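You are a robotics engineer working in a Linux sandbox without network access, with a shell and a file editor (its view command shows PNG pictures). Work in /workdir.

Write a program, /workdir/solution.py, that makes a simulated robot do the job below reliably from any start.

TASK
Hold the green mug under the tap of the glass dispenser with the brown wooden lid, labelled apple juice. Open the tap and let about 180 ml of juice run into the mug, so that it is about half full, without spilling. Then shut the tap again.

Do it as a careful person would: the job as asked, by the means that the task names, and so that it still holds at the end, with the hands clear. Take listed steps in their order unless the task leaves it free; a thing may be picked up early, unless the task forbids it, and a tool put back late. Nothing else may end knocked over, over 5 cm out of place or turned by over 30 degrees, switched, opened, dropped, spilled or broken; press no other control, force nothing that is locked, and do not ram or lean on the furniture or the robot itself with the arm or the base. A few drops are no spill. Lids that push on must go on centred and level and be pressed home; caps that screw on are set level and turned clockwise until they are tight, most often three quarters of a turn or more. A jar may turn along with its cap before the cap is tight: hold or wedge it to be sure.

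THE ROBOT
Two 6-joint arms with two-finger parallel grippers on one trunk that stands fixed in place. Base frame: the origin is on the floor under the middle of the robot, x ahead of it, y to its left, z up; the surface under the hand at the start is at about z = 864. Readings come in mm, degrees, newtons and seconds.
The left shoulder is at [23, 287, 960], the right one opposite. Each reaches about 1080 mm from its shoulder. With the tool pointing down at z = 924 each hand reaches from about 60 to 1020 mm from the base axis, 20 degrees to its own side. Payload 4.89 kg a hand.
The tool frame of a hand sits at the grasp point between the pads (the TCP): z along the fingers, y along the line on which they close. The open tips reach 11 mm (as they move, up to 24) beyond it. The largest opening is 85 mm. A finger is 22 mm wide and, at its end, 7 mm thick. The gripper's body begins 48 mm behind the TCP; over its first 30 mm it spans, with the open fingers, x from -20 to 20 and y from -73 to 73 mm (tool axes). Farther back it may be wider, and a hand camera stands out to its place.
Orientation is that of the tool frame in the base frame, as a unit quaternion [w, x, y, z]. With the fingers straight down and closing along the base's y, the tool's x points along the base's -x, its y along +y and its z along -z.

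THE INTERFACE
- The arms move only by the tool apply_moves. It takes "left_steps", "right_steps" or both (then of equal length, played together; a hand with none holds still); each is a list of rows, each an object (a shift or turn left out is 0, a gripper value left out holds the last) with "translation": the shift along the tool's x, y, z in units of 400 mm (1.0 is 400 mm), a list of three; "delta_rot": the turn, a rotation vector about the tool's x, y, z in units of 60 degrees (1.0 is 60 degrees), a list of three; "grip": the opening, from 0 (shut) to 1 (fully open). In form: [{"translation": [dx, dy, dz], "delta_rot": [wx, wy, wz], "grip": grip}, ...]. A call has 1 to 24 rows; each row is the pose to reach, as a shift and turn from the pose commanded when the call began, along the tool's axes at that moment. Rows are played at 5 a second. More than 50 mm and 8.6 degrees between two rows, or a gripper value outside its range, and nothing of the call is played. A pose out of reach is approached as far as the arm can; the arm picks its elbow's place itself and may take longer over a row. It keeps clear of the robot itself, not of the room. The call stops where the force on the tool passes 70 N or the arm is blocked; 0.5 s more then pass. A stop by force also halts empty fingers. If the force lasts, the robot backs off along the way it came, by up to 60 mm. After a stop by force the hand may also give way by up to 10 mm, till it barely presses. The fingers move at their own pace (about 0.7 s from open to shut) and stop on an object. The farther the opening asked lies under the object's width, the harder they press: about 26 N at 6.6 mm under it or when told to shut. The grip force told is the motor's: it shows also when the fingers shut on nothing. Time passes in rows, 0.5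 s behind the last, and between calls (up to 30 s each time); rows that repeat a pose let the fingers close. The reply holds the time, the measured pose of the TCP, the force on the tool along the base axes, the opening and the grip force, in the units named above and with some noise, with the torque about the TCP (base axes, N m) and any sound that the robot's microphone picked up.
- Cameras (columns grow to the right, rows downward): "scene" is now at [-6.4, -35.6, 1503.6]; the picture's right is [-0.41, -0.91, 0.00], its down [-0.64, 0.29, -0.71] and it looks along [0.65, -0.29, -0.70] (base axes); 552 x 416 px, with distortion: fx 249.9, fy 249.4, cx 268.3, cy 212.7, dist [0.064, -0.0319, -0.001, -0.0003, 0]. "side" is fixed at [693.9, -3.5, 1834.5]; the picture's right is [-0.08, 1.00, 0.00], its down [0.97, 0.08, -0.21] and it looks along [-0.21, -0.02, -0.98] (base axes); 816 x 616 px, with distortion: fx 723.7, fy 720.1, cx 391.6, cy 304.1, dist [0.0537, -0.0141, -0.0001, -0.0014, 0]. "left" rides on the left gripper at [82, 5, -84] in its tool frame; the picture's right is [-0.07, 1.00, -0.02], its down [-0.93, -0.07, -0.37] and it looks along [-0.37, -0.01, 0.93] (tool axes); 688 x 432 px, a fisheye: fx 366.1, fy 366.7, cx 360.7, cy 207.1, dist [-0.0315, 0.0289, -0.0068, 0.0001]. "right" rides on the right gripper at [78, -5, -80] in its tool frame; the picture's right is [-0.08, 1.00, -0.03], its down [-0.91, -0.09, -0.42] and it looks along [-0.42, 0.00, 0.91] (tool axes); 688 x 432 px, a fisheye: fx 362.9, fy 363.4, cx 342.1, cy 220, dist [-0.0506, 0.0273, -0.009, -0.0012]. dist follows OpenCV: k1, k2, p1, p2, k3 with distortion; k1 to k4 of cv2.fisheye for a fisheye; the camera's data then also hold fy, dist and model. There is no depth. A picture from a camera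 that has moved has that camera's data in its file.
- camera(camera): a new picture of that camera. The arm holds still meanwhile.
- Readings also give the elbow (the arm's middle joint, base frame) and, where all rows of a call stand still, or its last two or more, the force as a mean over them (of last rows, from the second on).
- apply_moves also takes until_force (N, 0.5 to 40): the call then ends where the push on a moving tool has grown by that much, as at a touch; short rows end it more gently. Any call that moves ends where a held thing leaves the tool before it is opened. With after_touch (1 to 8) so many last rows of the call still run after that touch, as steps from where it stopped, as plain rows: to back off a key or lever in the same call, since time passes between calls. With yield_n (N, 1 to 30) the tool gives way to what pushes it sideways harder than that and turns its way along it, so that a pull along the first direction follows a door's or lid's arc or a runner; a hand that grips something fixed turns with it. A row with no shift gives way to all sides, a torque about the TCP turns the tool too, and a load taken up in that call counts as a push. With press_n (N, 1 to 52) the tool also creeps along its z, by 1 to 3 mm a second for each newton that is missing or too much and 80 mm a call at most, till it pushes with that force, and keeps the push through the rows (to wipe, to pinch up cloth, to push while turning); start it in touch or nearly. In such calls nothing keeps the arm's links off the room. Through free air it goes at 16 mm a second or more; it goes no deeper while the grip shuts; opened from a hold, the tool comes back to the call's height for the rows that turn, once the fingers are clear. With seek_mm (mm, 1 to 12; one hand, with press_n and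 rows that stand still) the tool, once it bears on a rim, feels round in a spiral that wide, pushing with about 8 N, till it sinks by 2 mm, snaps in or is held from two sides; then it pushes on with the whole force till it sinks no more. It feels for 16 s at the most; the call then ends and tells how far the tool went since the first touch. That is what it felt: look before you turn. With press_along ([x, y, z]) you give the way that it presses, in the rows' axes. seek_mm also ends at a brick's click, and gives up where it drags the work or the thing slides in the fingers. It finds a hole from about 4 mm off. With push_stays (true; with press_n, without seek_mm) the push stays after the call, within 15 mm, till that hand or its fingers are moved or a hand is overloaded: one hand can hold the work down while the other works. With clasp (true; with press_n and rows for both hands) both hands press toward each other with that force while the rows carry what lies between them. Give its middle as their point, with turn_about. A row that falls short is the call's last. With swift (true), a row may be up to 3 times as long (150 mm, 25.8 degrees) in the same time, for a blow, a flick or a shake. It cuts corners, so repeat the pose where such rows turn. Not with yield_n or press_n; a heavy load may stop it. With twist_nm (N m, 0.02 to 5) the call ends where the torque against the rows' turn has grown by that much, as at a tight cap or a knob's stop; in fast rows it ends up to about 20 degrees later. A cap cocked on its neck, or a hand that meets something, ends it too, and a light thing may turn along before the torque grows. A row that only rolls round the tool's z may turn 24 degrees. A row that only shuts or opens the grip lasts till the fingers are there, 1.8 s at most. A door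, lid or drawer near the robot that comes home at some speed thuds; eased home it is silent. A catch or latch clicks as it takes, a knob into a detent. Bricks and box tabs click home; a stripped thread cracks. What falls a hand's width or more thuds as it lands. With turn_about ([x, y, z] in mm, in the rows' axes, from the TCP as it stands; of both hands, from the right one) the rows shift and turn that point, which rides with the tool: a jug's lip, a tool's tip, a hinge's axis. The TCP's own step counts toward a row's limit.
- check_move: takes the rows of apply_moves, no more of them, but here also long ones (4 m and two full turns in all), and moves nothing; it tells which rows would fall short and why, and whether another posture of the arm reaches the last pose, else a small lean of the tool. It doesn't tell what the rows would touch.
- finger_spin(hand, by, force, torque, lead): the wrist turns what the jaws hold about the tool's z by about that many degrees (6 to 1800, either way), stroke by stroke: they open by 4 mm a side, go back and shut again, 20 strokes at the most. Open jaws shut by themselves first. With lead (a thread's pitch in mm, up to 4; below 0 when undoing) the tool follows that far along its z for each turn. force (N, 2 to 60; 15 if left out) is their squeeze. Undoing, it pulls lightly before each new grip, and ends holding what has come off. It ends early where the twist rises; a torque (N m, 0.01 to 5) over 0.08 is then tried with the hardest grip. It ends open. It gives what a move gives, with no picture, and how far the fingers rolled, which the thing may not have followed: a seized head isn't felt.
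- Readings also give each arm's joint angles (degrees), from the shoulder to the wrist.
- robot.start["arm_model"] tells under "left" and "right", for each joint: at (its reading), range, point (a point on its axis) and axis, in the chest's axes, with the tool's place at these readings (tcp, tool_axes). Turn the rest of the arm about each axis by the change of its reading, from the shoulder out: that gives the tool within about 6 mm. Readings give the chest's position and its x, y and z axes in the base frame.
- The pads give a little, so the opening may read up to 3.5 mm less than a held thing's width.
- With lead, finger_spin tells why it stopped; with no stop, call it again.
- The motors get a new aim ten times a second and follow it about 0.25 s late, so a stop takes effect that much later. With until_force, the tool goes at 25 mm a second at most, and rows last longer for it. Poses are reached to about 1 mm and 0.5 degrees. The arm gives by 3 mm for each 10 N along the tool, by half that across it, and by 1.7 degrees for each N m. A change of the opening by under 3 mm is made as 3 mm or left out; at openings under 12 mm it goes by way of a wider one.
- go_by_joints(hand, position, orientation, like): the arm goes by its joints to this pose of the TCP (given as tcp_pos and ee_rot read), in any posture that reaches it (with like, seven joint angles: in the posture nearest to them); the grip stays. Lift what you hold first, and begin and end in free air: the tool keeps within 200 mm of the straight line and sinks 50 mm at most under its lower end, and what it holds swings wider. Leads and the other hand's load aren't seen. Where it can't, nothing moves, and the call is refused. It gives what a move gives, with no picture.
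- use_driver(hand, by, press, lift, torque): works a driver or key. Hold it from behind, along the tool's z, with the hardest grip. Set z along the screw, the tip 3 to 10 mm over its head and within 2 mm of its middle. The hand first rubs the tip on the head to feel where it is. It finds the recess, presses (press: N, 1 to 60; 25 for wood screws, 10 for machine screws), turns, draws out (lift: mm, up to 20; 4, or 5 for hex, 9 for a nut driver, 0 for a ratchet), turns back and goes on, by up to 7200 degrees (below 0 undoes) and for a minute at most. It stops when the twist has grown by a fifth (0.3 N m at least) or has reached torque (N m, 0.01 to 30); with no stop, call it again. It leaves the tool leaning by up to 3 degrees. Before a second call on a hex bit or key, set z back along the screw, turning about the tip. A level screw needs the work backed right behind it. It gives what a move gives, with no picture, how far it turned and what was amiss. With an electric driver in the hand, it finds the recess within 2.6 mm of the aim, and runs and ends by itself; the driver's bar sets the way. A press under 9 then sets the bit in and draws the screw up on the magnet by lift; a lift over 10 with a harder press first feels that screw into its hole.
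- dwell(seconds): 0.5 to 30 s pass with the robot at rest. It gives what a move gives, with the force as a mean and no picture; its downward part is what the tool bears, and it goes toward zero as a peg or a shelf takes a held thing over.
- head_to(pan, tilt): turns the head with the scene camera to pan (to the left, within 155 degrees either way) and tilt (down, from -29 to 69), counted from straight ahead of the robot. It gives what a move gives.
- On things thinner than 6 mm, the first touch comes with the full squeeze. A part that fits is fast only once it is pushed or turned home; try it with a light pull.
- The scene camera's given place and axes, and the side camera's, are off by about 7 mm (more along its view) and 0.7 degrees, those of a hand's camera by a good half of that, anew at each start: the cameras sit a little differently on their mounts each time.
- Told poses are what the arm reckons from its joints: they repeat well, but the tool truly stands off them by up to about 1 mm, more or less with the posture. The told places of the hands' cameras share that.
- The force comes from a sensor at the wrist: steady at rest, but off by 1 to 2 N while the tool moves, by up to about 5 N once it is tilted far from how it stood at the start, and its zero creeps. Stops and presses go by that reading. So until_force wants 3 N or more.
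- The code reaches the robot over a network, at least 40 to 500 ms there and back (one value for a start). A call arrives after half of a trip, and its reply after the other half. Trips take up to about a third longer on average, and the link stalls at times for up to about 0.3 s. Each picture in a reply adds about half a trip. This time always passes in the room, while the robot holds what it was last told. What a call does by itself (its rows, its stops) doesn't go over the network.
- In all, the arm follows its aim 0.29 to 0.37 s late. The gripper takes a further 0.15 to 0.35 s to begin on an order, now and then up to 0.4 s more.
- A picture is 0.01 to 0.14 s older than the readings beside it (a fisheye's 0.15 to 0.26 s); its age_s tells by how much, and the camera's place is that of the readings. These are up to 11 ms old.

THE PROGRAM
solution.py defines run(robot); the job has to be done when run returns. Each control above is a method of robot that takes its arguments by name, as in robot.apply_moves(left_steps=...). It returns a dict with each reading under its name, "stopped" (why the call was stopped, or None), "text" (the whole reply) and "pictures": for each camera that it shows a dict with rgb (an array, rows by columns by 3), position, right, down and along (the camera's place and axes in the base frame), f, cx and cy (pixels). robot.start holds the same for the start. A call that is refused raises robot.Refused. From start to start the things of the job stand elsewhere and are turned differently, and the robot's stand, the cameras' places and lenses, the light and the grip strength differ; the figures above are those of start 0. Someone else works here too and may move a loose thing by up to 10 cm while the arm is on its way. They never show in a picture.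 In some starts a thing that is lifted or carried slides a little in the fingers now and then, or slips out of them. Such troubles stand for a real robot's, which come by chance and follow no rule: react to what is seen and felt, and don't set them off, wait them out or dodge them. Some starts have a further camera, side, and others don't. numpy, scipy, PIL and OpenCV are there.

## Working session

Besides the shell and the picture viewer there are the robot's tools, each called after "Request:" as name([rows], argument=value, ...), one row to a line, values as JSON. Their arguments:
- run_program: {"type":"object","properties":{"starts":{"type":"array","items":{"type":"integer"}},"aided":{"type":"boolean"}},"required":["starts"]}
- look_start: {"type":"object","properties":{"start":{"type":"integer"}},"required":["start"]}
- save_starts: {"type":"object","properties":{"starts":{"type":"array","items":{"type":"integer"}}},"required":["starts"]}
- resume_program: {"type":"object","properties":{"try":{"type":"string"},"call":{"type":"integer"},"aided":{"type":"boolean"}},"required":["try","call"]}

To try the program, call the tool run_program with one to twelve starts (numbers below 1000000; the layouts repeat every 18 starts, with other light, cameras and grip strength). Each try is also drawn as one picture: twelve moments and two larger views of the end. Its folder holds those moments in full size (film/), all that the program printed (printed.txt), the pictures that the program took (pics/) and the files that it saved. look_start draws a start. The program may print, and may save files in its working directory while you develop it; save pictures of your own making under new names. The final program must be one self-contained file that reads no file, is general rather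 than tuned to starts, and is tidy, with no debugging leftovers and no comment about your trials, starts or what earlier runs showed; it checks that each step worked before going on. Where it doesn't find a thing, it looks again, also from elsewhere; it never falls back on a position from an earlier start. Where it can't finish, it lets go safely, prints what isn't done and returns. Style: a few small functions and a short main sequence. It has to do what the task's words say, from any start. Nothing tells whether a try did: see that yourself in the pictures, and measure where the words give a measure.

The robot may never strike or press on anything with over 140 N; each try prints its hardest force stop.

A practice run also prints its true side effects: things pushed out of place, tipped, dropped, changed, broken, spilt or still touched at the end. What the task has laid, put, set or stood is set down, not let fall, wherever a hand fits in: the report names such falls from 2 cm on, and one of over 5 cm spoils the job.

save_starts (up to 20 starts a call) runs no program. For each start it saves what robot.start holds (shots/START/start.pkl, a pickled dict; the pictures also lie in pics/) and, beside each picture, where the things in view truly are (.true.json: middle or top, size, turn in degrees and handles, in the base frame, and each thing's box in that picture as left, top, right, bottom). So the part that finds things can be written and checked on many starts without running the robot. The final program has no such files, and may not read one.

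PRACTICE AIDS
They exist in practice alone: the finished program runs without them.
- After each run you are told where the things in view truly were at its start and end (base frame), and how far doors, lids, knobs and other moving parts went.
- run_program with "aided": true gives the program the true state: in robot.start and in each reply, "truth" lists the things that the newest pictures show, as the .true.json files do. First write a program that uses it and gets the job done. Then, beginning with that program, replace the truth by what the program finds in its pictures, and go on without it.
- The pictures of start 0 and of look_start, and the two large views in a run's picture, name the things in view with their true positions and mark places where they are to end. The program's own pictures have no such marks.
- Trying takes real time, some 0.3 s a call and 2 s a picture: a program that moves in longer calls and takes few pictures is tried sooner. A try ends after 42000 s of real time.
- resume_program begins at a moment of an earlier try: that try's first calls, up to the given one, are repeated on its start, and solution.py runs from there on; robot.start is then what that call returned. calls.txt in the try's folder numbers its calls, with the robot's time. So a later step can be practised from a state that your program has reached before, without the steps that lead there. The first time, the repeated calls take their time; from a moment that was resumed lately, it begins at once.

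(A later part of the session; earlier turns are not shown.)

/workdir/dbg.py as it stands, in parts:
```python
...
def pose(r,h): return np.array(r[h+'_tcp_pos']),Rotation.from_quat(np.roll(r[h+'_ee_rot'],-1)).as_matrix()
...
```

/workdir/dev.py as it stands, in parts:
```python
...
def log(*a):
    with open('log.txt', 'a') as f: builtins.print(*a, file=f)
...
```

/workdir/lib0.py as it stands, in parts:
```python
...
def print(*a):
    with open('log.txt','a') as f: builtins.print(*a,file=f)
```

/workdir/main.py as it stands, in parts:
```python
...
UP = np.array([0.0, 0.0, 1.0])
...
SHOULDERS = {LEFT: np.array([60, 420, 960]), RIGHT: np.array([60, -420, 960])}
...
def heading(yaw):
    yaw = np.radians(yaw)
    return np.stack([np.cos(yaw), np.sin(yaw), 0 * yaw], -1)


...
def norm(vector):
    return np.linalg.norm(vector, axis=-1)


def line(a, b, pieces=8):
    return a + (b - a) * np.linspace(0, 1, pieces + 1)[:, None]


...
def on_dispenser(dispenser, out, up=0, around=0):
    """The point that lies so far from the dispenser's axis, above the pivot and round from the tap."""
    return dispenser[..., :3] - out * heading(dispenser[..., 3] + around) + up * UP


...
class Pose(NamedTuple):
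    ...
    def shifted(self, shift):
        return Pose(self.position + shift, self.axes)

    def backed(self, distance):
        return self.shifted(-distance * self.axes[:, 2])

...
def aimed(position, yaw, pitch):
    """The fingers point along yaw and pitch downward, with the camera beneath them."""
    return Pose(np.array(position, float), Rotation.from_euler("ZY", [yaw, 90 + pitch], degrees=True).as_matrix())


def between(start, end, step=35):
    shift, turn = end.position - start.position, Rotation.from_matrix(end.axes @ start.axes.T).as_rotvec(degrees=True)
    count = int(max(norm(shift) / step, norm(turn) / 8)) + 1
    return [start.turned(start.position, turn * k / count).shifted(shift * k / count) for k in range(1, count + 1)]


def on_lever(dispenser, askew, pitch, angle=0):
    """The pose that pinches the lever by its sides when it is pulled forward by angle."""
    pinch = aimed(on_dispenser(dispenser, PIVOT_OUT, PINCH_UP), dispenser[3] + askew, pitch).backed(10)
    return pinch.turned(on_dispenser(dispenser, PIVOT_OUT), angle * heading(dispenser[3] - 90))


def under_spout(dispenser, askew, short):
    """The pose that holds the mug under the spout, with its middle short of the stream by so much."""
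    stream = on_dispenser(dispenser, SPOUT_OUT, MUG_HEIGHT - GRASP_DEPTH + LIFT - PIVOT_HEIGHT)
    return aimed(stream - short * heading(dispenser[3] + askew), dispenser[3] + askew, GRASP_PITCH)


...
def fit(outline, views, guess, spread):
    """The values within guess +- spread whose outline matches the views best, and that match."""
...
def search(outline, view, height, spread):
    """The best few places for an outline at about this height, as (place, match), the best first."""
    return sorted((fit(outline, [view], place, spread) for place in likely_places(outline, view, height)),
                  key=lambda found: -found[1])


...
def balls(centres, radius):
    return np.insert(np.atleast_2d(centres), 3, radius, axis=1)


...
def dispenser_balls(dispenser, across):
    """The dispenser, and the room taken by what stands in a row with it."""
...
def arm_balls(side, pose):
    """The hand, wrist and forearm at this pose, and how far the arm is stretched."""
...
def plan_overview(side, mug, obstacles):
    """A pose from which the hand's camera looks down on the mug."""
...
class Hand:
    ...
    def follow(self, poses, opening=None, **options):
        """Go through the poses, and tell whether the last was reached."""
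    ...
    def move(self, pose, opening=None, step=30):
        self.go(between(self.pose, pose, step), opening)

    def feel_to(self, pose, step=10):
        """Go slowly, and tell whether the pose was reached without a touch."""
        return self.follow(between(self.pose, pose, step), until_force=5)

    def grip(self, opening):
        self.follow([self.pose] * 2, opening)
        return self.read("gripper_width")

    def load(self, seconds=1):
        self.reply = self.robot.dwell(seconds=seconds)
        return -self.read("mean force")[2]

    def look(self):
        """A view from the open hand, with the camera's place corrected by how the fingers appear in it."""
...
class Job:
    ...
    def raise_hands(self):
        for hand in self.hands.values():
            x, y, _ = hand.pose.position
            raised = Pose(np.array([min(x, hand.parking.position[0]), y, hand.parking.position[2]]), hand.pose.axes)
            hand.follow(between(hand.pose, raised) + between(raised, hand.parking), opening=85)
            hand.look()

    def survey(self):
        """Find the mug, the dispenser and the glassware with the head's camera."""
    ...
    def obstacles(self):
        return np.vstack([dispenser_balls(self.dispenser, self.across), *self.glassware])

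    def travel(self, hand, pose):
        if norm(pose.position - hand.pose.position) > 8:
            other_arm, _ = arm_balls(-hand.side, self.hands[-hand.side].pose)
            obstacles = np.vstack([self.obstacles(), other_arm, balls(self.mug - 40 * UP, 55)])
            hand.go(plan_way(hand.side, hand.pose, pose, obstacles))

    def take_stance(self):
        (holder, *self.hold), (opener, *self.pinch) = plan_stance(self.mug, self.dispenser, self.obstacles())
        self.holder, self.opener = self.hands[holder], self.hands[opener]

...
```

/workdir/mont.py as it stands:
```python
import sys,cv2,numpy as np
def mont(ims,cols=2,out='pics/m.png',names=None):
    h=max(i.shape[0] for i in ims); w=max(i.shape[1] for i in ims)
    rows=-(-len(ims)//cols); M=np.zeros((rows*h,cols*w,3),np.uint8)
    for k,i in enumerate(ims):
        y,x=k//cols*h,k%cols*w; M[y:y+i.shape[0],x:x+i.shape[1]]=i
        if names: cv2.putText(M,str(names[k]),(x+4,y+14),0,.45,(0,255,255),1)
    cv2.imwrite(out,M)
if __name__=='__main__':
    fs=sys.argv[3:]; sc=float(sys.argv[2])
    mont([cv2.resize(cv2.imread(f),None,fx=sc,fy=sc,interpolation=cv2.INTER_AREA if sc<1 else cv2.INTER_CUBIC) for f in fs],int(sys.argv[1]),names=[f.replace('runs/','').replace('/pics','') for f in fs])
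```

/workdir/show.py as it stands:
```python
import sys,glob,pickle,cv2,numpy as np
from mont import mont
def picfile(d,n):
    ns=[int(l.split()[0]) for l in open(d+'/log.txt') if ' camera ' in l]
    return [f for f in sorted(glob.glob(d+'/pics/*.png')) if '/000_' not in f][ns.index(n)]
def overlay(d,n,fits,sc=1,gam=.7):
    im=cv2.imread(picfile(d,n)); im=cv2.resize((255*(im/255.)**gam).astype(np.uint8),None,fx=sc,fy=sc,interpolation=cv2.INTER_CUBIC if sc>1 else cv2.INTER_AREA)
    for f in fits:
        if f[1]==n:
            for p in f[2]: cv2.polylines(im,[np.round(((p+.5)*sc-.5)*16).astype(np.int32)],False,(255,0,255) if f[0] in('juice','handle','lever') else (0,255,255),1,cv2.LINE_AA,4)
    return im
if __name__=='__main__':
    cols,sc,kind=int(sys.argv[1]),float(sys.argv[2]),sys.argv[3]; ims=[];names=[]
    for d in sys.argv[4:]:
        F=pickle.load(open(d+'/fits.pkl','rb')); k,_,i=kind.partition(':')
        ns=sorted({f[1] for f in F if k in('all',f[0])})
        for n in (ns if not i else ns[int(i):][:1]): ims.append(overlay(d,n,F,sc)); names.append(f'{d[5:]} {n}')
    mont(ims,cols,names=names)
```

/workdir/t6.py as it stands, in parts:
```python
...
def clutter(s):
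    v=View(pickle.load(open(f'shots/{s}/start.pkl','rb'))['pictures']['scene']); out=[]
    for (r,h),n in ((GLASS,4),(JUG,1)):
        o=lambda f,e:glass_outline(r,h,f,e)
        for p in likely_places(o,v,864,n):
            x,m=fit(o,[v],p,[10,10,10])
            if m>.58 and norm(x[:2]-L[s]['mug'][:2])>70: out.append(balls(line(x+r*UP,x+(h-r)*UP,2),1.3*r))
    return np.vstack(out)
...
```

```bash
cd /workdir && cat t6.py; cat top.py | head -40; python3 - <<'E'
import pickle,numpy as np
np.set_printoptions(suppress=True,precision=0,linewidth=200)
L=pickle.load(open('layouts.pkl','rb')); print(L[16])
E
```

```text
from main import *; from dbg import *; from top import canvas,L
def clutter(s):
    v=View(pickle.load(open(f'shots/{s}/start.pkl','rb'))['pictures']['scene']); out=[]
    for (r,h),n in ((GLASS,4),(JUG,1)):
        o=lambda f,e:glass_outline(r,h,f,e)
        for p in likely_places(o,v,864,n):
            x,m=fit(o,[v],p,[10,10,10])
            if m>.58 and norm(x[:2]-L[s]['mug'][:2])>70: out.append(balls(line(x+r*UP,x+(h-r)*UP,2),1.3*r))
    return np.vstack(out)
if __name__=='__main__':
  for s,l in L.items():
    ob=np.vstack([dispenser_balls(l['disp'],l['normal']),clutter(s)]); t=time.time()
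    h,p=plan_stance(l['mug'],l['disp'],ob); side,s2=h[0],p[0]
    A,sa=arm_balls(side,under_spout(l['disp'],*h[1:])); B,sb=arm_balls(s2,on_lever(l['disp'],*p[1:],26)); B0,sb0=arm_balls(s2,on_lever(l['disp'],*p[1:]))
    gap=lambda a,b:round((cdist(a[:,:3],b[:,:3])-a[:,3:]-b[:,3]).min())
    g=plan_grasp(side,l['mug'],l['handle'],l['disp'][3]+h[1],ob); G,sg=arm_balls(side,g); o=plan_overview(side,l['mug'],ob)
    print(s,round(l['disp'][3]-l['normal']),h,p,f"str {sa:.0f} {sb0:.0f} {arm_balls(s2,on_lever(l['disp'],*p[1:]).backed(70))[1]:.0f} gaps {gap(A,ob)} {gap(B,ob)} {gap(A,B)} grasp {bearing(g.axes[:,2]):.0f} gap {gap(G,ob)} str {sg:.0f} ov {np.degrees(np.arcsin(-o.axes[2,2])):.0f}")
from p_vision import *; from dbg import *
L=pickle.load(open('layouts.pkl','rb'))
def canvas(l,sc=.42,size=(330,330)):
    im=np.full((size[1],size[0],3),255,np.uint8); c=(l['mug'][:2]+l['disp'][:2])/2-[40,0]
    P=lambda p:(int(size[0]/2-(p[1]-c[1])*sc),int(size[1]/2-(p[0]-c[0])*sc))
    for t in l['things']:
        n=t['name']
        if n in('juice glass','water jug','water filter','maple syrup crock') or n.startswith('mini') or 'crank' in n or n=='water filter tap':
            r={'juice glass':33,'water jug':60,'water filter':85,'maple syrup crock':45}.get(n,16)
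            cv2.circle(im,P(t['centre']),int(r*sc),(200,120,0) if 'glass' in n else (120,120,120),1,cv2.LINE_AA)
    m=l['mug']; cv2.circle(im,P(m),int(41*sc),(0,140,0),2,cv2.LINE_AA); cv2.line(im,P(m+41*heading(l['handle'])),P(m+72*heading(l['handle'])),(0,140,0),4)
    d=l['disp']; cv2.circle(im,P(d),int(76*sc),(0,80,200),1,cv2.LINE_AA); cv2.line(im,P(on_dispenser(d,75)),P(on_dispenser(d,121)),(0,0,0),3)
    for a,b in legs(d): cv2.circle(im,P(a),3,(0,0,0),-1)
    e=l['edge']*heading(l['normal']); a=heading(l['normal']+90)*1500; cv2.line(im,P(e-a),P(e+a),(0,0,0),1)
    for s in (1,-1): cv2.circle(im,P([60,420*s]),5,(255,0,0),-1)
    return im,P
if __name__=='__main__':
    mont([canvas(L[s])[0] for s in L],6); im=cv2.imread('pics/m.png')
    for s in L: cv2.putText(im,str(s),(s%6*330+5,s//6*330+25),0,.8,(0,0,255),2); cv2.rectangle(im,(s%6*330,s//6*330),(s%6*330+330,s//6*330+330),(0,0,0),1)
    cv2.imwrite('pics/m.png',im)
{'mug': array([921., -19., 944.]), 'handle': -176.0, 'disp': array([1117.,  181., 1038.,   -5.]), 'true': False, 'normal': np.float64(39.3930752004259), 'edge': np.float64(545.932325610951), 'things': [{'name': 'mug', 'centre': [908.0, -24.0, 899.0], 'size': [108.0, 90.0, 92.0], 'yaw': -141.0, 'tilt': 0, 'foot_top_z': [853.0, 945.0], 'handles': [[850.0, -24.0, 906.0]], 'box': [214, 370, 268, 430]}, {'name': 'water jug', 'centre': [586.0, 363.0, 938.0], 'size': [151.0, 102.0, 171.0], 'yaw': -99.0, 'tilt': 0, 'foot_top_z': [853.0, 1024.0], 'handles': [[575.0, 296.0, 955.0]], 'box': [320, 195, 462, 336]}, {'name': 'juice glass', 'centre': [689.0, 146.0, 903.0], 'size': [68.0, 65.0, 100.0], 'yaw': -168.0, 'tilt': 0, 'foot_top_z': [853.0, 953.0], 'box': [182, 254, 247, 331]}]}
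```

```bash
cd /workdir && cat > t11.py <<'E'
from main import *
from t6 import clutter,L
np.set_printoptions(suppress=True,precision=0,linewidth=200)
l=L[16]; d=l['disp']; cl=clutter(16); print(cl[::3])
ob=np.vstack([dispenser_balls(d,l['normal']),cl])
gap=lambda a,b:round((cdist(a[:,:3],b[:,:3])-a[:,3:]-b[:,3]).min())
for short,down in ((18,0),(30,0),(70,0),(70,15),(76,30)):
  for pitch in (25,33,44,52):
    o=[]
    for askew in (10,20,30,40,50,60):
        p=under_spout(d,askew,short); p=aimed(p.position-down*UP,d[3]+askew,pitch)
        A,s=arm_balls(-1,p); o.append(f'{askew}:{s:.0f}/{gap(A,ob)}')
    print(short,down,pitch,*o)
for askew in (-10,0,10,20,30):
    print(askew,[ (pitch,round(arm_balls(1,on_lever(d,askew,pitch))[1]),round(arm_balls(1,on_lever(d,askew,pitch).backed(70))[1])) for pitch in (40,45,50,55,60)])
E
python3 t11.py
```

```text
[[ 685.  139.  890.   39.]
 [ 770.   53.  890.   39.]
 [1034. -247.  899.   39.]
 [ 574.  373.  916.   60.]]
18 0 25 10:860/-48 20:843/-34 30:832/-53 40:828/-65 50:832/-38 60:843/-3
18 0 33 10:862/-19 20:846/-9 30:836/-27 40:833/-33 50:836/-19 60:846/7
18 0 44 10:874/31 20:861/30 30:853/17 40:850/14 50:853/22 60:861/16
18 0 52 10:890/24 20:879/24 30:872/23 40:870/23 50:872/22 60:880/15
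30 0 25 10:850/-58 20:831/-40 30:820/-47 40:816/-57 50:820/-32 60:832/2
30 0 33 10:852/-25 20:835/-14 30:824/-24 40:821/-30 50:824/-15 60:835/11
30 0 44 10:864/26 20:850/31 30:841/18 40:838/15 50:841/23 60:850/20
30 0 52 10:880/33 20:868/36 30:860/35 40:857/35 50:860/28 60:869/20
70 0 25 10:817/-64 20:794/-42 30:780/-15 40:775/-21 50:781/-4 60:795/26
70 0 33 10:818/-31 20:797/-18 30:784/-2 40:780/-7 50:785/6 60:798/31
70 0 44 10:831/18 20:813/24 30:801/11 40:798/8 50:802/25 60:814/45
70 0 52 10:847/29 20:830/37 30:820/17 40:817/14 50:822/30 60:833/45
70 15 25 10:817/-74 20:795/-46 30:780/-18 40:776/-24 50:781/-7 60:795/23
70 15 33 10:818/-46 20:797/-29 30:784/-10 40:780/-16 50:785/-2 60:798/24
70 15 44 10:830/3 20:811/11 30:800/10 40:796/7 50:801/20 60:812/40
70 15 52 10:845/34 20:829/34 30:819/13 40:816/10 50:820/26 60:831/44
76 30 25 10:813/-68 20:790/-43 30:775/-17 40:770/-21 50:776/-1 60:791/27
76 30 33 10:813/-57 20:791/-36 30:778/-12 40:774/-18 50:779/-3 60:792/23
76 30 44 10:824/-12 20:805/-2 30:793/5 40:789/1 50:794/12 60:806/32
76 30 52 10:838/22 20:821/29 30:811/6 40:808/3 50:812/21 60:824/46
-10 [(40, 737, 698), (45, 751, 720), (50, 768, 744), (55, 786, 769), (60, 806, 796)]
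0 [(40, 740, 702), (45, 754, 723), (50, 770, 747), (55, 788, 772), (60, 807, 798)]
10 [(40, 748, 714), (45, 762, 734), (50, 777, 756), (55, 794, 780), (60, 813, 805)]
20 [(40, 762, 733), (45, 775, 751), (50, 789, 772), (55, 804, 794), (60, 822, 817)]
30 [(40, 781, 759), (45, 792, 775), (50, 804, 793), (55, 819, 813), (60, 834, 834)]
```

```bash
cd /workdir && cp main.py main_v1.py && cat > x2.py <<'E'

def _run(robot):
    job = Job(robot); job.raise_hands(); job.survey(); job.take_stance()
    hand = job.hands[-1]; obstacles = job.obstacles()
    job.travel(hand, plan_overview(hand.side, job.mug, obstacles))
    views = [hand.look()]
    job.mug, q = search(mug_outline, views[-1], job.mug[2], [12, 12, 15])[0]
    (handle,), _ = fit(partial(handle_outline, job.mug), views, [0], 180)
    G = lambda: aimed(job.mug + 70 * heading(handle) - 40 * UP, handle + 180, 44)
    job.travel(hand, G().backed(90))
    views.append(hand.look())
    job.mug, _ = fit(mug_outline, views, job.mug, 8)
    (handle,), _ = fit(partial(handle_outline, job.mug), views, [0], 180)
    def tell():
        m = [t for t in hand.reply['truth'] if t['name'] == 'mug']
        log('    mug', m and (m[0]['centre'], m[0]['yaw'], m[0]['tilt'], m[0]['foot_top_z']), hand.reply['right_ft_torque'])
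    hand.move(G().backed(50), opening=45); hand.feel_to(G()); hand.load(); tell()
    hand.grip(0); tell()
    hand.move(G().shifted(15 * UP), step=6); hand.load(); tell()
    hand.load(5); tell()
    for k in range(2):
        hand.follow(between(hand.pose, G().shifted(15 * UP + [0, 60, 0]), 15)); tell()
        hand.follow(between(hand.pose, G().shifted(15 * UP), 15)); tell()
    hand.load(20); tell(); robot.camera(camera='right')
    hand.feel_to(hand.pose.shifted(-23 * UP), step=1.5); tell(); hand.grip(85); tell()
    hand.move(hand.pose.backed(80))
E
cat main.py dev.py x2.py > solution.py
```

```text
(no output)
```

Request:
run_program(starts=[16,34,52,70,88,106], aided=true)

```text
start 16: the program crashed; ended at 27 s after 15 calls; force stops 0; side effects: the hand isn't clear of mug; picture: runs/016_start16/film.png
truly, at the start (base frame, mm): mug middle [908.0, -24.0, 899.0], turned -141.0 degrees; water jug middle [586.0, 363.0, 938.0], turned -99.0 degrees; juice glass middle [689.0, 146.0, 903.0], turned -168.0 degrees
truly, at the end (base frame, mm): mug middle [908.0, -24.0, 899.0], turned -141.0 degrees; juice glass middle [776.0, 61.0, 903.0], turned -159.0 degrees; mini cherry jam middle [1007.0, -117.0, 878.0], turned -34.0 degrees; juice glass middle [689.0, 146.0, 903.0], turned -168.0 degrees; mini cherry jam middle [1047.0, -86.0, 878.0], turned -34.0 degrees; juice dispenser tap middle [1012.0, 189.0, 1061.0], turned to 0.0 degrees (shut 0.0, open 60.0); mini apricot jam middle [1053.0, -174.0, 878.0], turned -50.0 degrees; mini apricot jam middle [1092.0, -142.0, 878.0], turned -68.0 degrees; juice dispenser middle [1090.0, 183.0, 1033.0], turned -95.0 degrees; water filter tap middle [945.0, 324.0, 1061.0], turned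 to 0.0 degrees (shut 0.0, open 60.0); jam tray middle [1103.0, -177.0, 863.0], turned -51.0 degrees; buffet top drawer middle [855.0, 182.0, 661.0], slid to 0.0 (shut 0.0, open 380.0); mini honey middle [1094.0, -228.0, 878.0], turned -26.0 degrees; mini honey middle [1136.0, -196.0, 878.0], turned -64.0 degrees; juice dispenser lid middle [1117.0, 181.0, 1225.0], turned -95.0 degrees; water filter middle [955.0, 405.0, 993.0], turned -7.0 degrees
truly, parts that move: juice dispenser tap turns from 0 (shut) to 60 (open) degrees: 0 at the start, 0 to 0 on the way, 0 at the end; water filter tap turns from 0 (shut) to 60 (open) degrees: 0 at the start, 0 to 0 on the way, 0 at the end; buffet top drawer slides from 0 (shut) to 380 (open) mm: 0 at the start, 0 to 0 on the way, 0 at the end
Traceback (most recent call last):
  File "solution.py", line 660, in run
    try: _run(Spy(robot))
         ~~~~^^^^^^^^^^^^
  File "solution.py", line 684, in _run
    hand.move(G().backed(50), opening=45); hand.feel_to(G()); hand.load(); tell()
    ~~~~~~~~~^^^^^^^^^^^^^^^^^^^^^^^^^^^^
  File "solution.py", line 393, in move
    self.go(between(self.pose, pose, step), opening)
    ~~~~~~~^^^^^^^^^^^^^^^^^^^^^^^^^^^^^^^^^^^^^^^^^
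  File "solution.py", line 390, in go
    raise Trouble(f"the {self.name} arm did not get through ({self.reply['stopped']})")
<run_path>.Trouble: the right arm did not get through (None)

start 34: the program ran to its end; ended at 73 s after 30 calls; force stops 0; side effects: mug tipped; picture: runs/016_start34/film.png
truly, at the start (base frame, mm): mug middle [908.0, -24.0, 899.0], turned -141.0 degrees
truly, at the end (base frame, mm): mug middle [926.0, -3.0, 890.0], turned -91.0 degrees; juice glass middle [773.0, 89.0, 903.0], turned -154.0 degrees; mini cherry jam middle [1008.0, -117.0, 878.0], turned -34.0 degrees; juice glass middle [689.0, 146.0, 903.0], turned -168.0 degrees; mini cherry jam middle [1048.0, -86.0, 878.0], turned -33.0 degrees; mini apricot jam middle [1054.0, -174.0, 878.0], turned -51.0 degrees; mini apricot jam middle [1093.0, -143.0, 878.0], turned -68.0 degrees; jam tray middle [1103.0, -177.0, 863.0], turned -51.0 degrees; juice dispenser tap middle [1012.0, 189.0, 1061.0], turned to 0.0 degrees (shut 0.0, open 60.0); mini honey middle [1095.0, -228.0, 878.0], turned -26.0 degrees; mini honey middle [1136.0, -197.0, 878.0], turned -64.0 degrees; buffet top drawer middle [855.0, 182.0, 661.0], slid to 0.0 (shut 0.0, open 380.0); juice dispenser middle [1090.0, 183.0, 1033.0], turned -95.0 degrees; mini plum jam middle [1140.0, -282.0, 878.0], turned -50.0 degrees; water filter tap middle [945.0, 324.0, 1061.0], turned to 0.0 degrees (shut 0.0, open 60.0); mini plum jam middle [1181.0, -249.0, 878.0], turned -38.0 degrees
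truly, parts that move: juice dispenser tap turns from 0 (shut) to 60 (open) degrees: 0 at the start, 0 to 0 on the way, 0 at the end; water filter tap turns from 0 (shut) to 60 (open) degrees: 0 at the start, 0 to 0 on the way, 0 at the end; buffet top drawer slides from 0 (shut) to 380 (open) mm: 0 at the start, 0 to 0 on the way, 0 at the end

start 52: the program crashed; ended at 28 s after 15 calls; force stops 0; side effects: juice glass is still touched; picture: runs/016_start52/film.png
truly, at the start (base frame, mm): mug middle [908.0, -24.0, 899.0], turned -141.0 degrees
truly, at the end (base frame, mm): mug middle [930.0, -38.0, 899.0], turned -146.0 degrees; juice glass middle [787.0, 70.0, 905.0], turned -168.0 degrees; mini cherry jam middle [1008.0, -117.0, 878.0], turned -34.0 degrees; mini cherry jam middle [1048.0, -86.0, 878.0], turned -34.0 degrees; juice glass middle [689.0, 146.0, 903.0], turned -168.0 degrees; juice dispenser tap middle [1012.0, 189.0, 1061.0], turned to 0.0 degrees (shut 0.0, open 60.0); mini apricot jam middle [1053.0, -174.0, 878.0], turned -51.0 degrees; mini apricot jam middle [1092.0, -142.0, 878.0], turned -68.0 degrees; jam tray middle [1103.0, -177.0, 863.0], turned -51.0 degrees; juice dispenser middle [1090.0, 183.0, 1033.0], turned -95.0 degrees; mini honey middle [1094.0, -228.0, 878.0], turned -26.0 degrees; mini honey middle [1136.0, -196.0, 878.0], turned -64.0 degrees; water filter tap middle [945.0, 324.0, 1061.0], turned to 0.0 degrees (shut 0.0, open 60.0); buffet top drawer middle [855.0, 182.0, 661.0], slid to 0.0 (shut 0.0, open 380.0); juice dispenser lid middle [1117.0, 181.0, 1225.0], turned -95.0 degrees; mini plum jam middle [1140.0, -282.0, 878.0], turned -50.0 degrees
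truly, parts that move: juice dispenser tap turns from 0 (shut) to 60 (open) degrees: 0 at the start, 0 to 0 on the way, 0 at the end; water filter tap turns from 0 (shut) to 60 (open) degrees: 0 at the start, 0 to 0 on the way, 0 at the end; buffet top drawer slides from 0 (shut) to 380 (open) mm: 0 at the start, 0 to 0 on the way, 0 at the end
Traceback (most recent call last):
  File "solution.py", line 660, in run
    try: _run(Spy(robot))
         ~~~~^^^^^^^^^^^^
  File "solution.py", line 684, in _run
    hand.move(G().backed(50), opening=45); hand.feel_to(G()); hand.load(); tell()
    ~~~~~~~~~^^^^^^^^^^^^^^^^^^^^^^^^^^^^
  File "solution.py", line 393, in move
    self.go(between(self.pose, pose, step), opening)
    ~~~~~~~^^^^^^^^^^^^^^^^^^^^^^^^^^^^^^^^^^^^^^^^^
  File "solution.py", line 390, in go
    raise Trouble(f"the {self.name} arm did not get through ({self.reply['stopped']})")
<run_path>.Trouble: the right arm did not get through (None)

start 70: the program crashed; ended at 28 s after 15 calls; force stops 0; side effects: the hand isn't clear of mug; picture: runs/016_start70/film.png
truly, at the start (base frame, mm): mug middle [908.0, -24.0, 899.0], turned -141.0 degrees
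truly, at the end (base frame, mm): mug middle [908.0, -24.0, 899.0], turned -141.0 degrees; juice glass middle [776.0, 63.0, 903.0], turned -165.0 degrees; mini cherry jam middle [1007.0, -117.0, 878.0], turned -34.0 degrees; mini cherry jam middle [1047.0, -86.0, 878.0], turned -34.0 degrees; juice glass middle [689.0, 146.0, 903.0], turned -168.0 degrees; juice dispenser tap middle [1012.0, 189.0, 1061.0], turned to 0.0 degrees (shut 0.0, open 60.0); mini apricot jam middle [1053.0, -174.0, 878.0], turned -50.0 degrees; mini apricot jam middle [1092.0, -142.0, 878.0], turned -68.0 degrees; juice dispenser middle [1090.0, 183.0, 1033.0], turned -95.0 degrees; jam tray middle [1103.0, -177.0, 863.0], turned -51.0 degrees; water filter tap middle [945.0, 324.0, 1061.0], turned to 0.0 degrees (shut 0.0, open 60.0); buffet top drawer middle [855.0, 182.0, 661.0], slid to 0.0 (shut 0.0, open 380.0); mini honey middle [1094.0, -228.0, 878.0], turned -26.0 degrees; mini honey middle [1136.0, -196.0, 878.0], turned -64.0 degrees; juice dispenser lid middle [1117.0, 181.0, 1225.0], turned -95.0 degrees; mini plum jam middle [1140.0, -282.0, 878.0], turned -50.0 degrees
truly, parts that move: juice dispenser tap turns from 0 (shut) to 60 (open) degrees: 0 at the start, 0 to 0 on the way, 0 at the end; water filter tap turns from 0 (shut) to 60 (open) degrees: 0 at the start, 0 to 0 on the way, 0 at the end; buffet top drawer slides from 0 (shut) to 380 (open) mm: 0 at the start, 0 to 0 on the way, 0 at the end
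Traceback (most recent call last):
  File "solution.py", line 660, in run
    try: _run(Spy(robot))
         ~~~~^^^^^^^^^^^^
  File "solution.py", line 684, in _run
    hand.move(G().backed(50), opening=45); hand.feel_to(G()); hand.load(); tell()
    ~~~~~~~~~^^^^^^^^^^^^^^^^^^^^^^^^^^^^
  File "solution.py", line 393, in move
    self.go(between(self.pose, pose, step), opening)
    ~~~~~~~^^^^^^^^^^^^^^^^^^^^^^^^^^^^^^^^^^^^^^^^^
  File "solution.py", line 390, in go
    raise Trouble(f"the {self.name} arm did not get through ({self.reply['stopped']})")
<run_path>.Trouble: the right arm did not get through (None)

start 88: the program ran to its end; ended at 74 s after 30 calls; force stops 0; side effects: none; picture: runs/016_start88/film.png
truly, at the start (base frame, mm): mug middle [908.0, -24.0, 899.0], turned -141.0 degrees; water jug middle [586.0, 363.0, 938.0], turned -99.0 degrees; juice glass middle [689.0, 146.0, 903.0], turned -168.0 degrees
truly, at the end (base frame, mm): mug middle [985.0, 30.0, 899.0], turned -119.0 degrees; juice glass middle [764.0, 103.0, 903.0], turned -146.0 degrees; juice glass middle [689.0, 146.0, 903.0], turned -168.0 degrees; mini cherry jam middle [1008.0, -118.0, 878.0], turned -34.0 degrees; mini cherry jam middle [1048.0, -86.0, 878.0], turned -34.0 degrees; mini apricot jam middle [1053.0, -174.0, 878.0], turned -51.0 degrees; juice dispenser tap middle [1012.0, 189.0, 1061.0], turned to 0.0 degrees (shut 0.0, open 60.0); mini apricot jam middle [1092.0, -143.0, 878.0], turned -68.0 degrees; jam tray middle [1103.0, -177.0, 863.0], turned -51.0 degrees; buffet top drawer middle [855.0, 182.0, 661.0], slid to 0.0 (shut 0.0, open 380.0); mini honey middle [1094.0, -228.0, 878.0], turned -26.0 degrees; mini honey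 middle [1136.0, -196.0, 878.0], turned -64.0 degrees; juice dispenser middle [1090.0, 183.0, 1033.0], turned -95.0 degrees; water filter tap middle [945.0, 324.0, 1061.0], turned to 0.0 degrees (shut 0.0, open 60.0); mini plum jam middle [1140.0, -282.0, 878.0], turned -50.0 degrees; water jug middle [586.0, 363.0, 938.0], turned -99.0 degrees
truly, parts that move: juice dispenser tap turns from 0 (shut) to 60 (open) degrees: 0 at the start, 0 to 0 on the way, 0 at the end; water filter tap turns from 0 (shut) to 60 (open) degrees: 0 at the start, 0 to 0 on the way, 0 at the end; buffet top drawer slides from 0 (shut) to 380 (open) mm: 0 at the start, 0 to 0 on the way, 0 at the end

start 106: the program crashed; ended at 28 s after 15 calls; force stops 0; side effects: the hand isn't clear of mug; picture: runs/016_start106/film.png
truly, at the start (base frame, mm): mug middle [908.0, -24.0, 899.0], turned -141.0 degrees
truly, at the end (base frame, mm): mug middle [951.0, 29.0, 899.0], turned -131.0 degrees; juice glass middle [806.0, 88.0, 903.0], turned -166.0 degrees; mini cherry jam middle [1010.0, -118.0, 878.0], turned -34.0 degrees; mini cherry jam middle [1050.0, -87.0, 878.0], turned -34.0 degrees; juice glass middle [689.0, 146.0, 903.0], turned -168.0 degrees; mini apricot jam middle [1054.0, -175.0, 878.0], turned -51.0 degrees; juice dispenser tap middle [1012.0, 189.0, 1061.0], turned to 0.0 degrees (shut 0.0, open 60.0); mini apricot jam middle [1094.0, -144.0, 878.0], turned -68.0 degrees; jam tray middle [1103.0, -177.0, 863.0], turned -51.0 degrees; mini honey middle [1095.0, -228.0, 878.0], turned -26.0 degrees; juice dispenser middle [1090.0, 183.0, 1033.0], turned -95.0 degrees; mini honey middle [1136.0, -197.0, 878.0], turned -64.0 degrees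; buffet top drawer middle [855.0, 182.0, 661.0], slid to 0.0 (shut 0.0, open 380.0); water filter tap middle [945.0, 324.0, 1061.0], turned to 0.0 degrees (shut 0.0, open 60.0); mini plum jam middle [1141.0, -282.0, 878.0], turned -50.0 degrees; mini plum jam middle [1181.0, -250.0, 878.0], turned -38.0 degrees
truly, parts that move: juice dispenser tap turns from 0 (shut) to 60 (open) degrees: 0 at the start, 0 to 0 on the way, 0 at the end; water filter tap turns from 0 (shut) to 60 (open) degrees: 0 at the start, 0 to 0 on the way, 0 at the end; buffet top drawer slides from 0 (shut) to 380 (open) mm: 0 at the start, 0 to 0 on the way, 0 at the end
Traceback (most recent call last):
  File "solution.py", line 660, in run
    try: _run(Spy(robot))
         ~~~~^^^^^^^^^^^^
  File "solution.py", line 684, in _run
    hand.move(G().backed(50), opening=45); hand.feel_to(G()); hand.load(); tell()
    ~~~~~~~~~^^^^^^^^^^^^^^^^^^^^^^^^^^^^
  File "solution.py", line 393, in move
    self.go(between(self.pose, pose, step), opening)
    ~~~~~~~^^^^^^^^^^^^^^^^^^^^^^^^^^^^^^^^^^^^^^^^^
  File "solution.py", line 390, in go
    raise Trouble(f"the {self.name} arm did not get through ({self.reply['stopped']})")
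<run_path>.Trouble: the right arm did not get through (None)
```

```bash
cd /workdir && for s in 16 34 52 70 88 106; do echo; sed -n '/^14 camera/,$p' runs/016_start$s/log.txt | cut -c1-100 | grep -v -e finger -e 'TRUE tap' | sed -n '2,4p;6,13p;25,26p'; done; python3 show.py 3 0.65 handle runs/016_start{16,34,52}
```

```text
   TRUE mug [920.6 -18.9 944. ] -176.0 0
  fit10 mug [920.8 -17.2 945.5] 0.45 [0.7, 0.2]
  fit11 handle [71.2] 0.21 [0.23, 0.18]

   TRUE mug [920.6 -18.9 944. ] -176.0 0
  fit9 mug [921.8 -19.8 944.7] 0.49 [0.7, 0.29]
  fit10 handle [-162.4] 0.17 [0.05, 0.3]
16 26.6 R 6 5 [855.3, -41.3, 904.4] F [-2.3, 1.3, 0.9] w 45.2 0.1  
17 28.2 dwell [1.35, 0.69, -1.81] [-2.3, 1.37, 0.98]
    mug ([921.0, -2.0, 890.0], -95.0, 89, [839.0, 941.0]) [-0.11, -0.15, -0.2]
18 29.9 R 2  [855.4, -41.4, 904.5] F [-2.2, 1.4, 0.9] w 0.0 27.0  
    mug ([924.0, -6.0, 890.0], -89.0, 89, [839.0, 941.0]) [-0.1, -0.15, -0.18]
19 31.2 R 3  [855.3, -41.3, 919.3] F [-2.2, 1.0, 0.6] w 0.0 26.6  
20 32.8 dwell [1.36, 0.7, -1.8] [-2.2, 1.03, 0.69]
    mug ([924.0, -6.0, 890.0], -89.0, 89, [839.0, 941.0]) [-0.07, -0.18, -0.17]
    mug ([926.0, -3.0, 890.0], -91.0, 89, [839.0, 941.0]) [-0.1, -0.08, -0.17]
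27 camera right

   TRUE mug [920.6 -18.9 944. ] -176.0 0
  fit10 mug [921.4 -18.5 945.2] 0.48 [0.72, 0.24]
  fit11 handle [38.9] 0.14 [0.11, 0.18]

   TRUE mug [920.6 -18.9 944. ] -176.0 0
  fit8 mug [922.5 -19.5 945. ] 0.45 [0.65, 0.25]
  fit9 handle [70.6] 0.14 [0.12, 0.16]

   TRUE mug [994.8  39.4 944. ] -154.0 0
  fit8 mug [921.6 -21.3 945.9] 0.33 [0.62, 0.03]
  fit9 handle [-177.3] 0.17 [0.37, -0.04]
16 27.0 R 5 5 [851.2, -25.0, 906.2] F [-1.1, -0.5, 0.5] w 45.2 0.2  
17 28.6 dwell [-0.91, 1.4, 1.71] [-0.77, -0.46, 0.84]
    mug ([985.0, 30.0, 899.0], -119.0, 0, [853.0, 945.0]) [-0.03, 0.09, 0.04]
18 30.3 R 2  [851.1, -25.0, 906.4] F [-0.8, -0.4, 1.1] w 0.0 66.7  
    mug ([985.0, 30.0, 899.0], -119.0, 0, [853.0, 945.0]) [-0.06, 0.07, 0.03]
19 31.6 R 3  [851.5, -25.1, 920.5] F [-0.8, 0.3, 0.2] w 0.0 66.5  
20 33.2 dwell [-0.93, 1.35, 1.68] [-0.49, 0.42, 0.6]
    mug ([985.0, 30.0, 899.0], -119.0, 0, [853.0, 945.0]) [-0.14, 0.05, -0.09]
    mug ([985.0, 30.0, 899.0], -119.0, 0, [853.0, 945.0]) [-0.12, 0.19, -0.05]
27 camera right

   TRUE mug [962.5  36.2 944. ] -166.0 0
  fit9 mug [921.9 -18.9 943. ] 0.34 [0.67, 0.01]
  fit10 handle [20.9] 0.17 [0.09, 0.25]
```

View /workdir/pics/m.png

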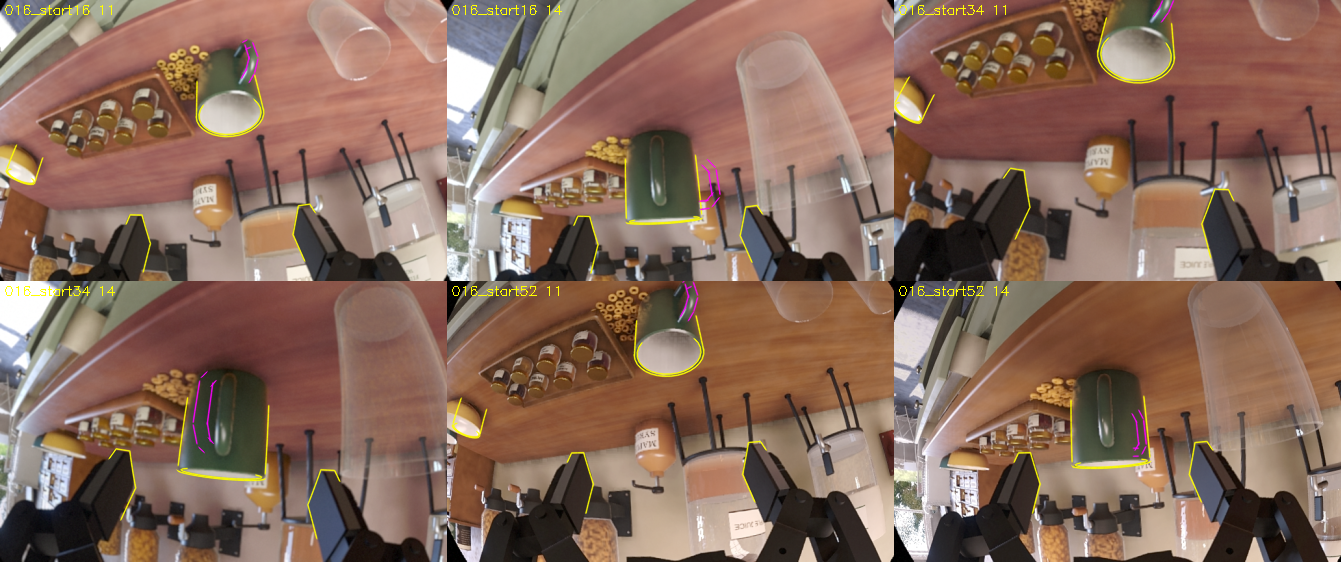

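```bash
cd /workdir && grep -h -e handle -e ' R ' runs/016_start{16,34,88}/log.txt | cut -c1-90 | awk 'NR<45'; python3 - <<'E'
import cv2,glob,numpy as np
from mont import mont
import shutil; shutil.copy('pics/m.png','pics/m0.png')
fs=sorted(glob.glob('runs/016_start88/film/*.png'))
im=np.hstack([cv2.resize(cv2.imread(fs[i]),(688,516))[120:380,200:560] for i in (3,4,5,6)]); cv2.imwrite('pics/n.png',im)
E
```

```text
4 6.7 R 8  [379.9, -319.5, 1320.1] F [-1.1, 0.3, 0.8] w 85.1 0.0  
9 18.6 R 20  [849.2, -71.0, 1103.2] F [-0.3, -0.3, 1.0] w 85.1 0.1  
  fit8 handle [-177.9] 0.57 
12 23.1 R 6  [789.5, -19.4, 965.2] F [-0.1, 0.8, 0.6] w 85.1 0.2  
  fit11 handle [71.2] 0.21 [0.23, 0.18]
15 27.3 R 14  [868.6, 30.1, 951.8] F [2.2, 0.5, 1.7] w 45.2 0.0  
4 5.7 R 9  [379.7, -319.5, 1319.7] F [-1.2, 1.1, 0.5] w 85.1 0.0  
9 16.6 R 20  [849.6, -57.9, 1125.1] F [-2.1, 1.1, 0.7] w 85.1 0.1  
  fit7 handle [-177.3] 0.26 
12 20.6 R 6  [788.3, -25.2, 965.3] F [-2.1, 1.3, 1.5] w 85.1 0.0  
  fit10 handle [-162.4] 0.17 [0.05, 0.3]
15 23.9 R 2  [820.7, -52.1, 939.6] F [-2.3, 1.4, 1.4] w 45.2 0.1  
16 26.6 R 6 5 [855.3, -41.3, 904.4] F [-2.3, 1.3, 0.9] w 45.2 0.1  
18 29.9 R 2  [855.4, -41.4, 904.5] F [-2.2, 1.4, 0.9] w 0.0 27.0  
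19 31.2 R 3  [855.3, -41.3, 919.3] F [-2.2, 1.0, 0.6] w 0.0 26.6  
22 40.0 R 5  [855.7, 18.8, 921.1] F [-1.4, -0.4, 4.3] w 0.0 27.0  
23 41.7 R 5  [854.9, -41.2, 919.6] F [-2.1, 1.4, 0.7] w 0.0 26.3  
24 43.4 R 5  [855.6, 18.9, 920.3] F [-1.6, -0.1, 2.3] w 0.0 26.3  
25 45.1 R 5  [854.9, -40.9, 920.0] F [-1.8, 1.1, 0.9] w 0.0 26.8  
28 69.7 R 16 5 [855.1, -40.8, 897.0] F [-2.2, 1.5, 1.2] w 0.0 27.1  
29 71.8 R 2  [855.1, -40.8, 896.9] F [-2.0, 1.1, 1.1] w 85.1 0.0  
30 73.1 R 3  [800.5, -58.6, 952.1] F [-1.8, 1.3, 0.9] w 85.1 0.0  
4 6.2 R 7  [379.7, -319.3, 1320.1] F [-0.3, -0.7, -0.1] w 85.0 0.1  
9 17.3 R 20  [836.8, -53.7, 1106.0] F [-1.5, -1.5, 0.8] w 85.0 0.1  
  fit6 handle [-177.9] 0.37 
12 21.5 R 6  [789.4, -25.2, 966.7] F [-0.2, -0.9, 1.7] w 85.0 0.0  
  fit9 handle [-177.3] 0.17 [0.37, -0.04]
15 24.2 R 2  [815.8, -26.3, 941.0] F [-0.7, -0.9, 1.5] w 45.2 0.1  
16 27.0 R 5 5 [851.2, -25.0, 906.2] F [-1.1, -0.5, 0.5] w 45.2 0.2  
18 30.3 R 2  [851.1, -25.0, 906.4] F [-0.8, -0.4, 1.1] w 0.0 66.7  
19 31.6 R 3  [851.5, -25.1, 920.5] F [-0.8, 0.3, 0.2] w 0.0 66.5  
22 40.5 R 5  [851.5, 35.2, 921.2] F [-0.5, -0.1, 0.8] w 0.0 67.0  
23 42.3 R 5  [851.5, -24.9, 921.1] F [0.2, -0.1, 0.3] w 0.0 66.7  
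24 44.0 R 5  [851.7, 35.1, 921.7] F [-0.4, -0.1, 0.8] w 0.0 67.0  
25 45.8 R 5  [851.5, -24.9, 920.8] F [-0.7, 0.1, 1.4] w 0.0 66.4  
28 70.4 R 16 5 [851.4, -24.7, 897.9] F [-0.2, -0.3, 0.9] w 0.0 66.9  
29 72.6 R 2  [851.4, -24.7, 897.8] F [-0.1, -0.3, 0.6] w 85.0 0.1  
30 73.9 R 3  [794.0, -27.9, 953.4] F [-1.1, -0.6, -0.2] w 85.0 0.1  
```

View /workdir/pics/n.png

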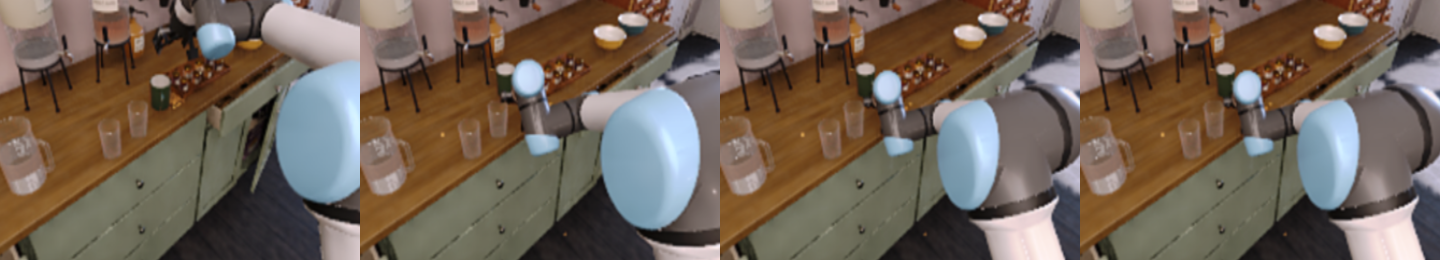

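```bash
cd /workdir && cat > t12.py <<'E'
from main import *
from t6 import clutter,L
np.set_printoptions(suppress=True,precision=0,linewidth=200)
for s,l in L.items():
    d=l['disp']; a=heading(l['normal']); b=heading(l['normal']+90); o=[]
    for t in l['things']:
        if t['name']=='water filter':
            c=np.array(t['centre'])+27*heading(t['yaw']+90); o+=['filter',round((c-d[:3])@a),round((c-d[:3])@b),'from edge',round(c@a-l['edge']),'yaw',round(t['yaw']+90-l['normal'])]
    print(s,'disp from edge',round(d[:3]@a-l['edge']),round(d[3]-l['normal']),'R',round(norm((on_dispenser(d,121)-SHOULDERS[-1])[:2])),'L',round(norm((on_dispenser(d,121)-SHOULDERS[1])[:2])),'mug',round((l['mug']-d[:3])@a),round((l['mug']-d[:3])@b),*o)
E
python3 t12.py
```

```text
0 disp from edge 392 -36 R 777 L 828 mug -226 79 filter -39 329 from edge 353 yaw -34
1 disp from edge 415 -1 R 676 L 732 mug -214 13 filter -69 254 from edge 346 yaw -53
2 disp from edge 398 2 R 627 L 686 mug -220 -41 filter -39 282 from edge 359 yaw 3
3 disp from edge 411 -44 R 1005 L 851 mug -275 -39
4 disp from edge 423 -37 R 813 L 1001 mug -334 24
5 disp from edge 402 -39 R 663 L 590 mug -241 3 filter -68 330 from edge 334 yaw -48
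6 disp from edge 423 40 R 943 L 929 mug -206 68
7 disp from edge 397 -49 R 739 L 612 mug -280 -61 filter -50 285 from edge 347 yaw -35
8 disp from edge 413 -13 R 660 L 636 mug -286 -80 filter -50 274 from edge 363 yaw -13
9 disp from edge 386 -41 R 749 L 727 mug -322 45 filter -34 360 from edge 352 yaw -25
10 disp from edge 389 59 R 837 L 687 mug -306 -70 filter -23 352 from edge 366 yaw 44
11 disp from edge 404 21 R 902 L 1029 mug -311 127
12 disp from edge 385 -26 R 558 L 798 mug -232 17 filter 0 354 from edge 385 yaw -17
13 disp from edge 422 -4 R 707 L 654 mug -253 55 filter -25 305 from edge 397 yaw -45
14 disp from edge 396 47 R 661 L 714 mug -242 -13 filter 55 283 from edge 450 yaw 3
15 disp from edge 387 58 R 816 L 578 mug -241 -135
16 disp from edge 432 -44 R 1118 L 964 mug -279 -30
17 disp from edge 387 -18 R 676 L 665 mug -340 -19 filter -14 275 from edge 373 yaw -32
```

```bash
cd /workdir && cat > t11.py <<'E'
from main import *
from t6 import clutter,L
np.set_printoptions(suppress=True,precision=0,linewidth=200)
l=L[16]; d=l['disp']; cl=clutter(16)
ob=np.vstack([dispenser_balls(d,l['normal']),cl])
real=np.vstack([balls(line(np.array([958,432,1020]),np.array([958,432,1220]),4),92),balls(np.array([945,324,1061]),25),cl])
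gap=lambda a,b:round((cdist(a[:,:3],b[:,:3])-a[:,3:]-b[:,3]).min())
H={}
for askew in (30,40,50,55,60,65):
    p=under_spout(d,askew,88).shifted(-19*UP); H[askew],s=arm_balls(-1,p); print(askew,round(s),gap(H[askew],ob))
for askew in (0,10,20,30):
  for pitch in (40,45,50,55):
    B,s=arm_balls(1,on_lever(d,askew,pitch,26)); B2=arm_balls(1,on_lever(d,askew,pitch).backed(70))[0]; B0,s=arm_balls(1,on_lever(d,askew,pitch))
    print(askew,pitch,'stretch',round(s),'keepout',gap(B0[11:],ob),'real',gap(B0,real),'arms',[min(gap(B,h),gap(B2,h)) for h in H.values()])
for askew in range(-10,71,10):
    A,s=arm_balls(1,under_spout(d,askew,18)); print('left hold',askew,round(s),gap(A,ob),gap(A,real))
E
python3 t11.py
```

```text
30 782 -5
40 778 -10
50 783 13
55 788 30
60 796 46
65 805 51
0 40 stretch 740 keepout -46 real 47 arms [6, 18, 34, 42, 49, 53]
0 45 stretch 754 keepout -54 real 51 arms [14, 24, 40, 48, 53, 57]
0 50 stretch 770 keepout -59 real 55 arms [21, 33, 47, 55, 58, 60]
0 55 stretch 788 keepout -59 real 44 arms [24, 42, 55, 60, 62, 63]
10 40 stretch 748 keepout -34 real 53 arms [-2, 5, 16, 24, 32, 40]
10 45 stretch 762 keepout -42 real 55 arms [-2, 14, 24, 31, 39, 47]
10 50 stretch 777 keepout -47 real 56 arms [1, 20, 33, 39, 47, 55]
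10 55 stretch 794 keepout -48 real 54 arms [6, 25, 43, 49, 56, 64]
20 40 stretch 762 keepout -19 real 56 arms [-25, -5, 6, 10, 16, 23]
20 45 stretch 775 keepout -27 real 57 arms [-24, -3, 15, 19, 25, 32]
20 50 stretch 789 keepout -32 real 58 arms [-18, 1, 20, 29, 35, 41]
20 55 stretch 804 keepout -34 real 59 arms [-9, 7, 26, 36, 45, 51]
30 40 stretch 781 keepout -1 real 62 arms [-42, -27, -7, 2, 9, 13]
30 45 stretch 792 keepout -10 real 62 arms [-45, -23, -3, 6, 16, 22]
30 50 stretch 804 keepout -16 real 63 arms [-40, -15, 2, 11, 21, 31]
30 55 stretch 819 keepout -19 real 39 arms [-28, -5, 10, 18, 28, 38]
left hold -10 694 -35 14
left hold 0 697 -29 15
left hold 10 706 -20 22
left hold 20 721 -8 25
left hold 30 739 6 31
left hold 40 761 21 39
left hold 50 787 22 43
left hold 60 815 10 10
left hold 70 847 6 13
```

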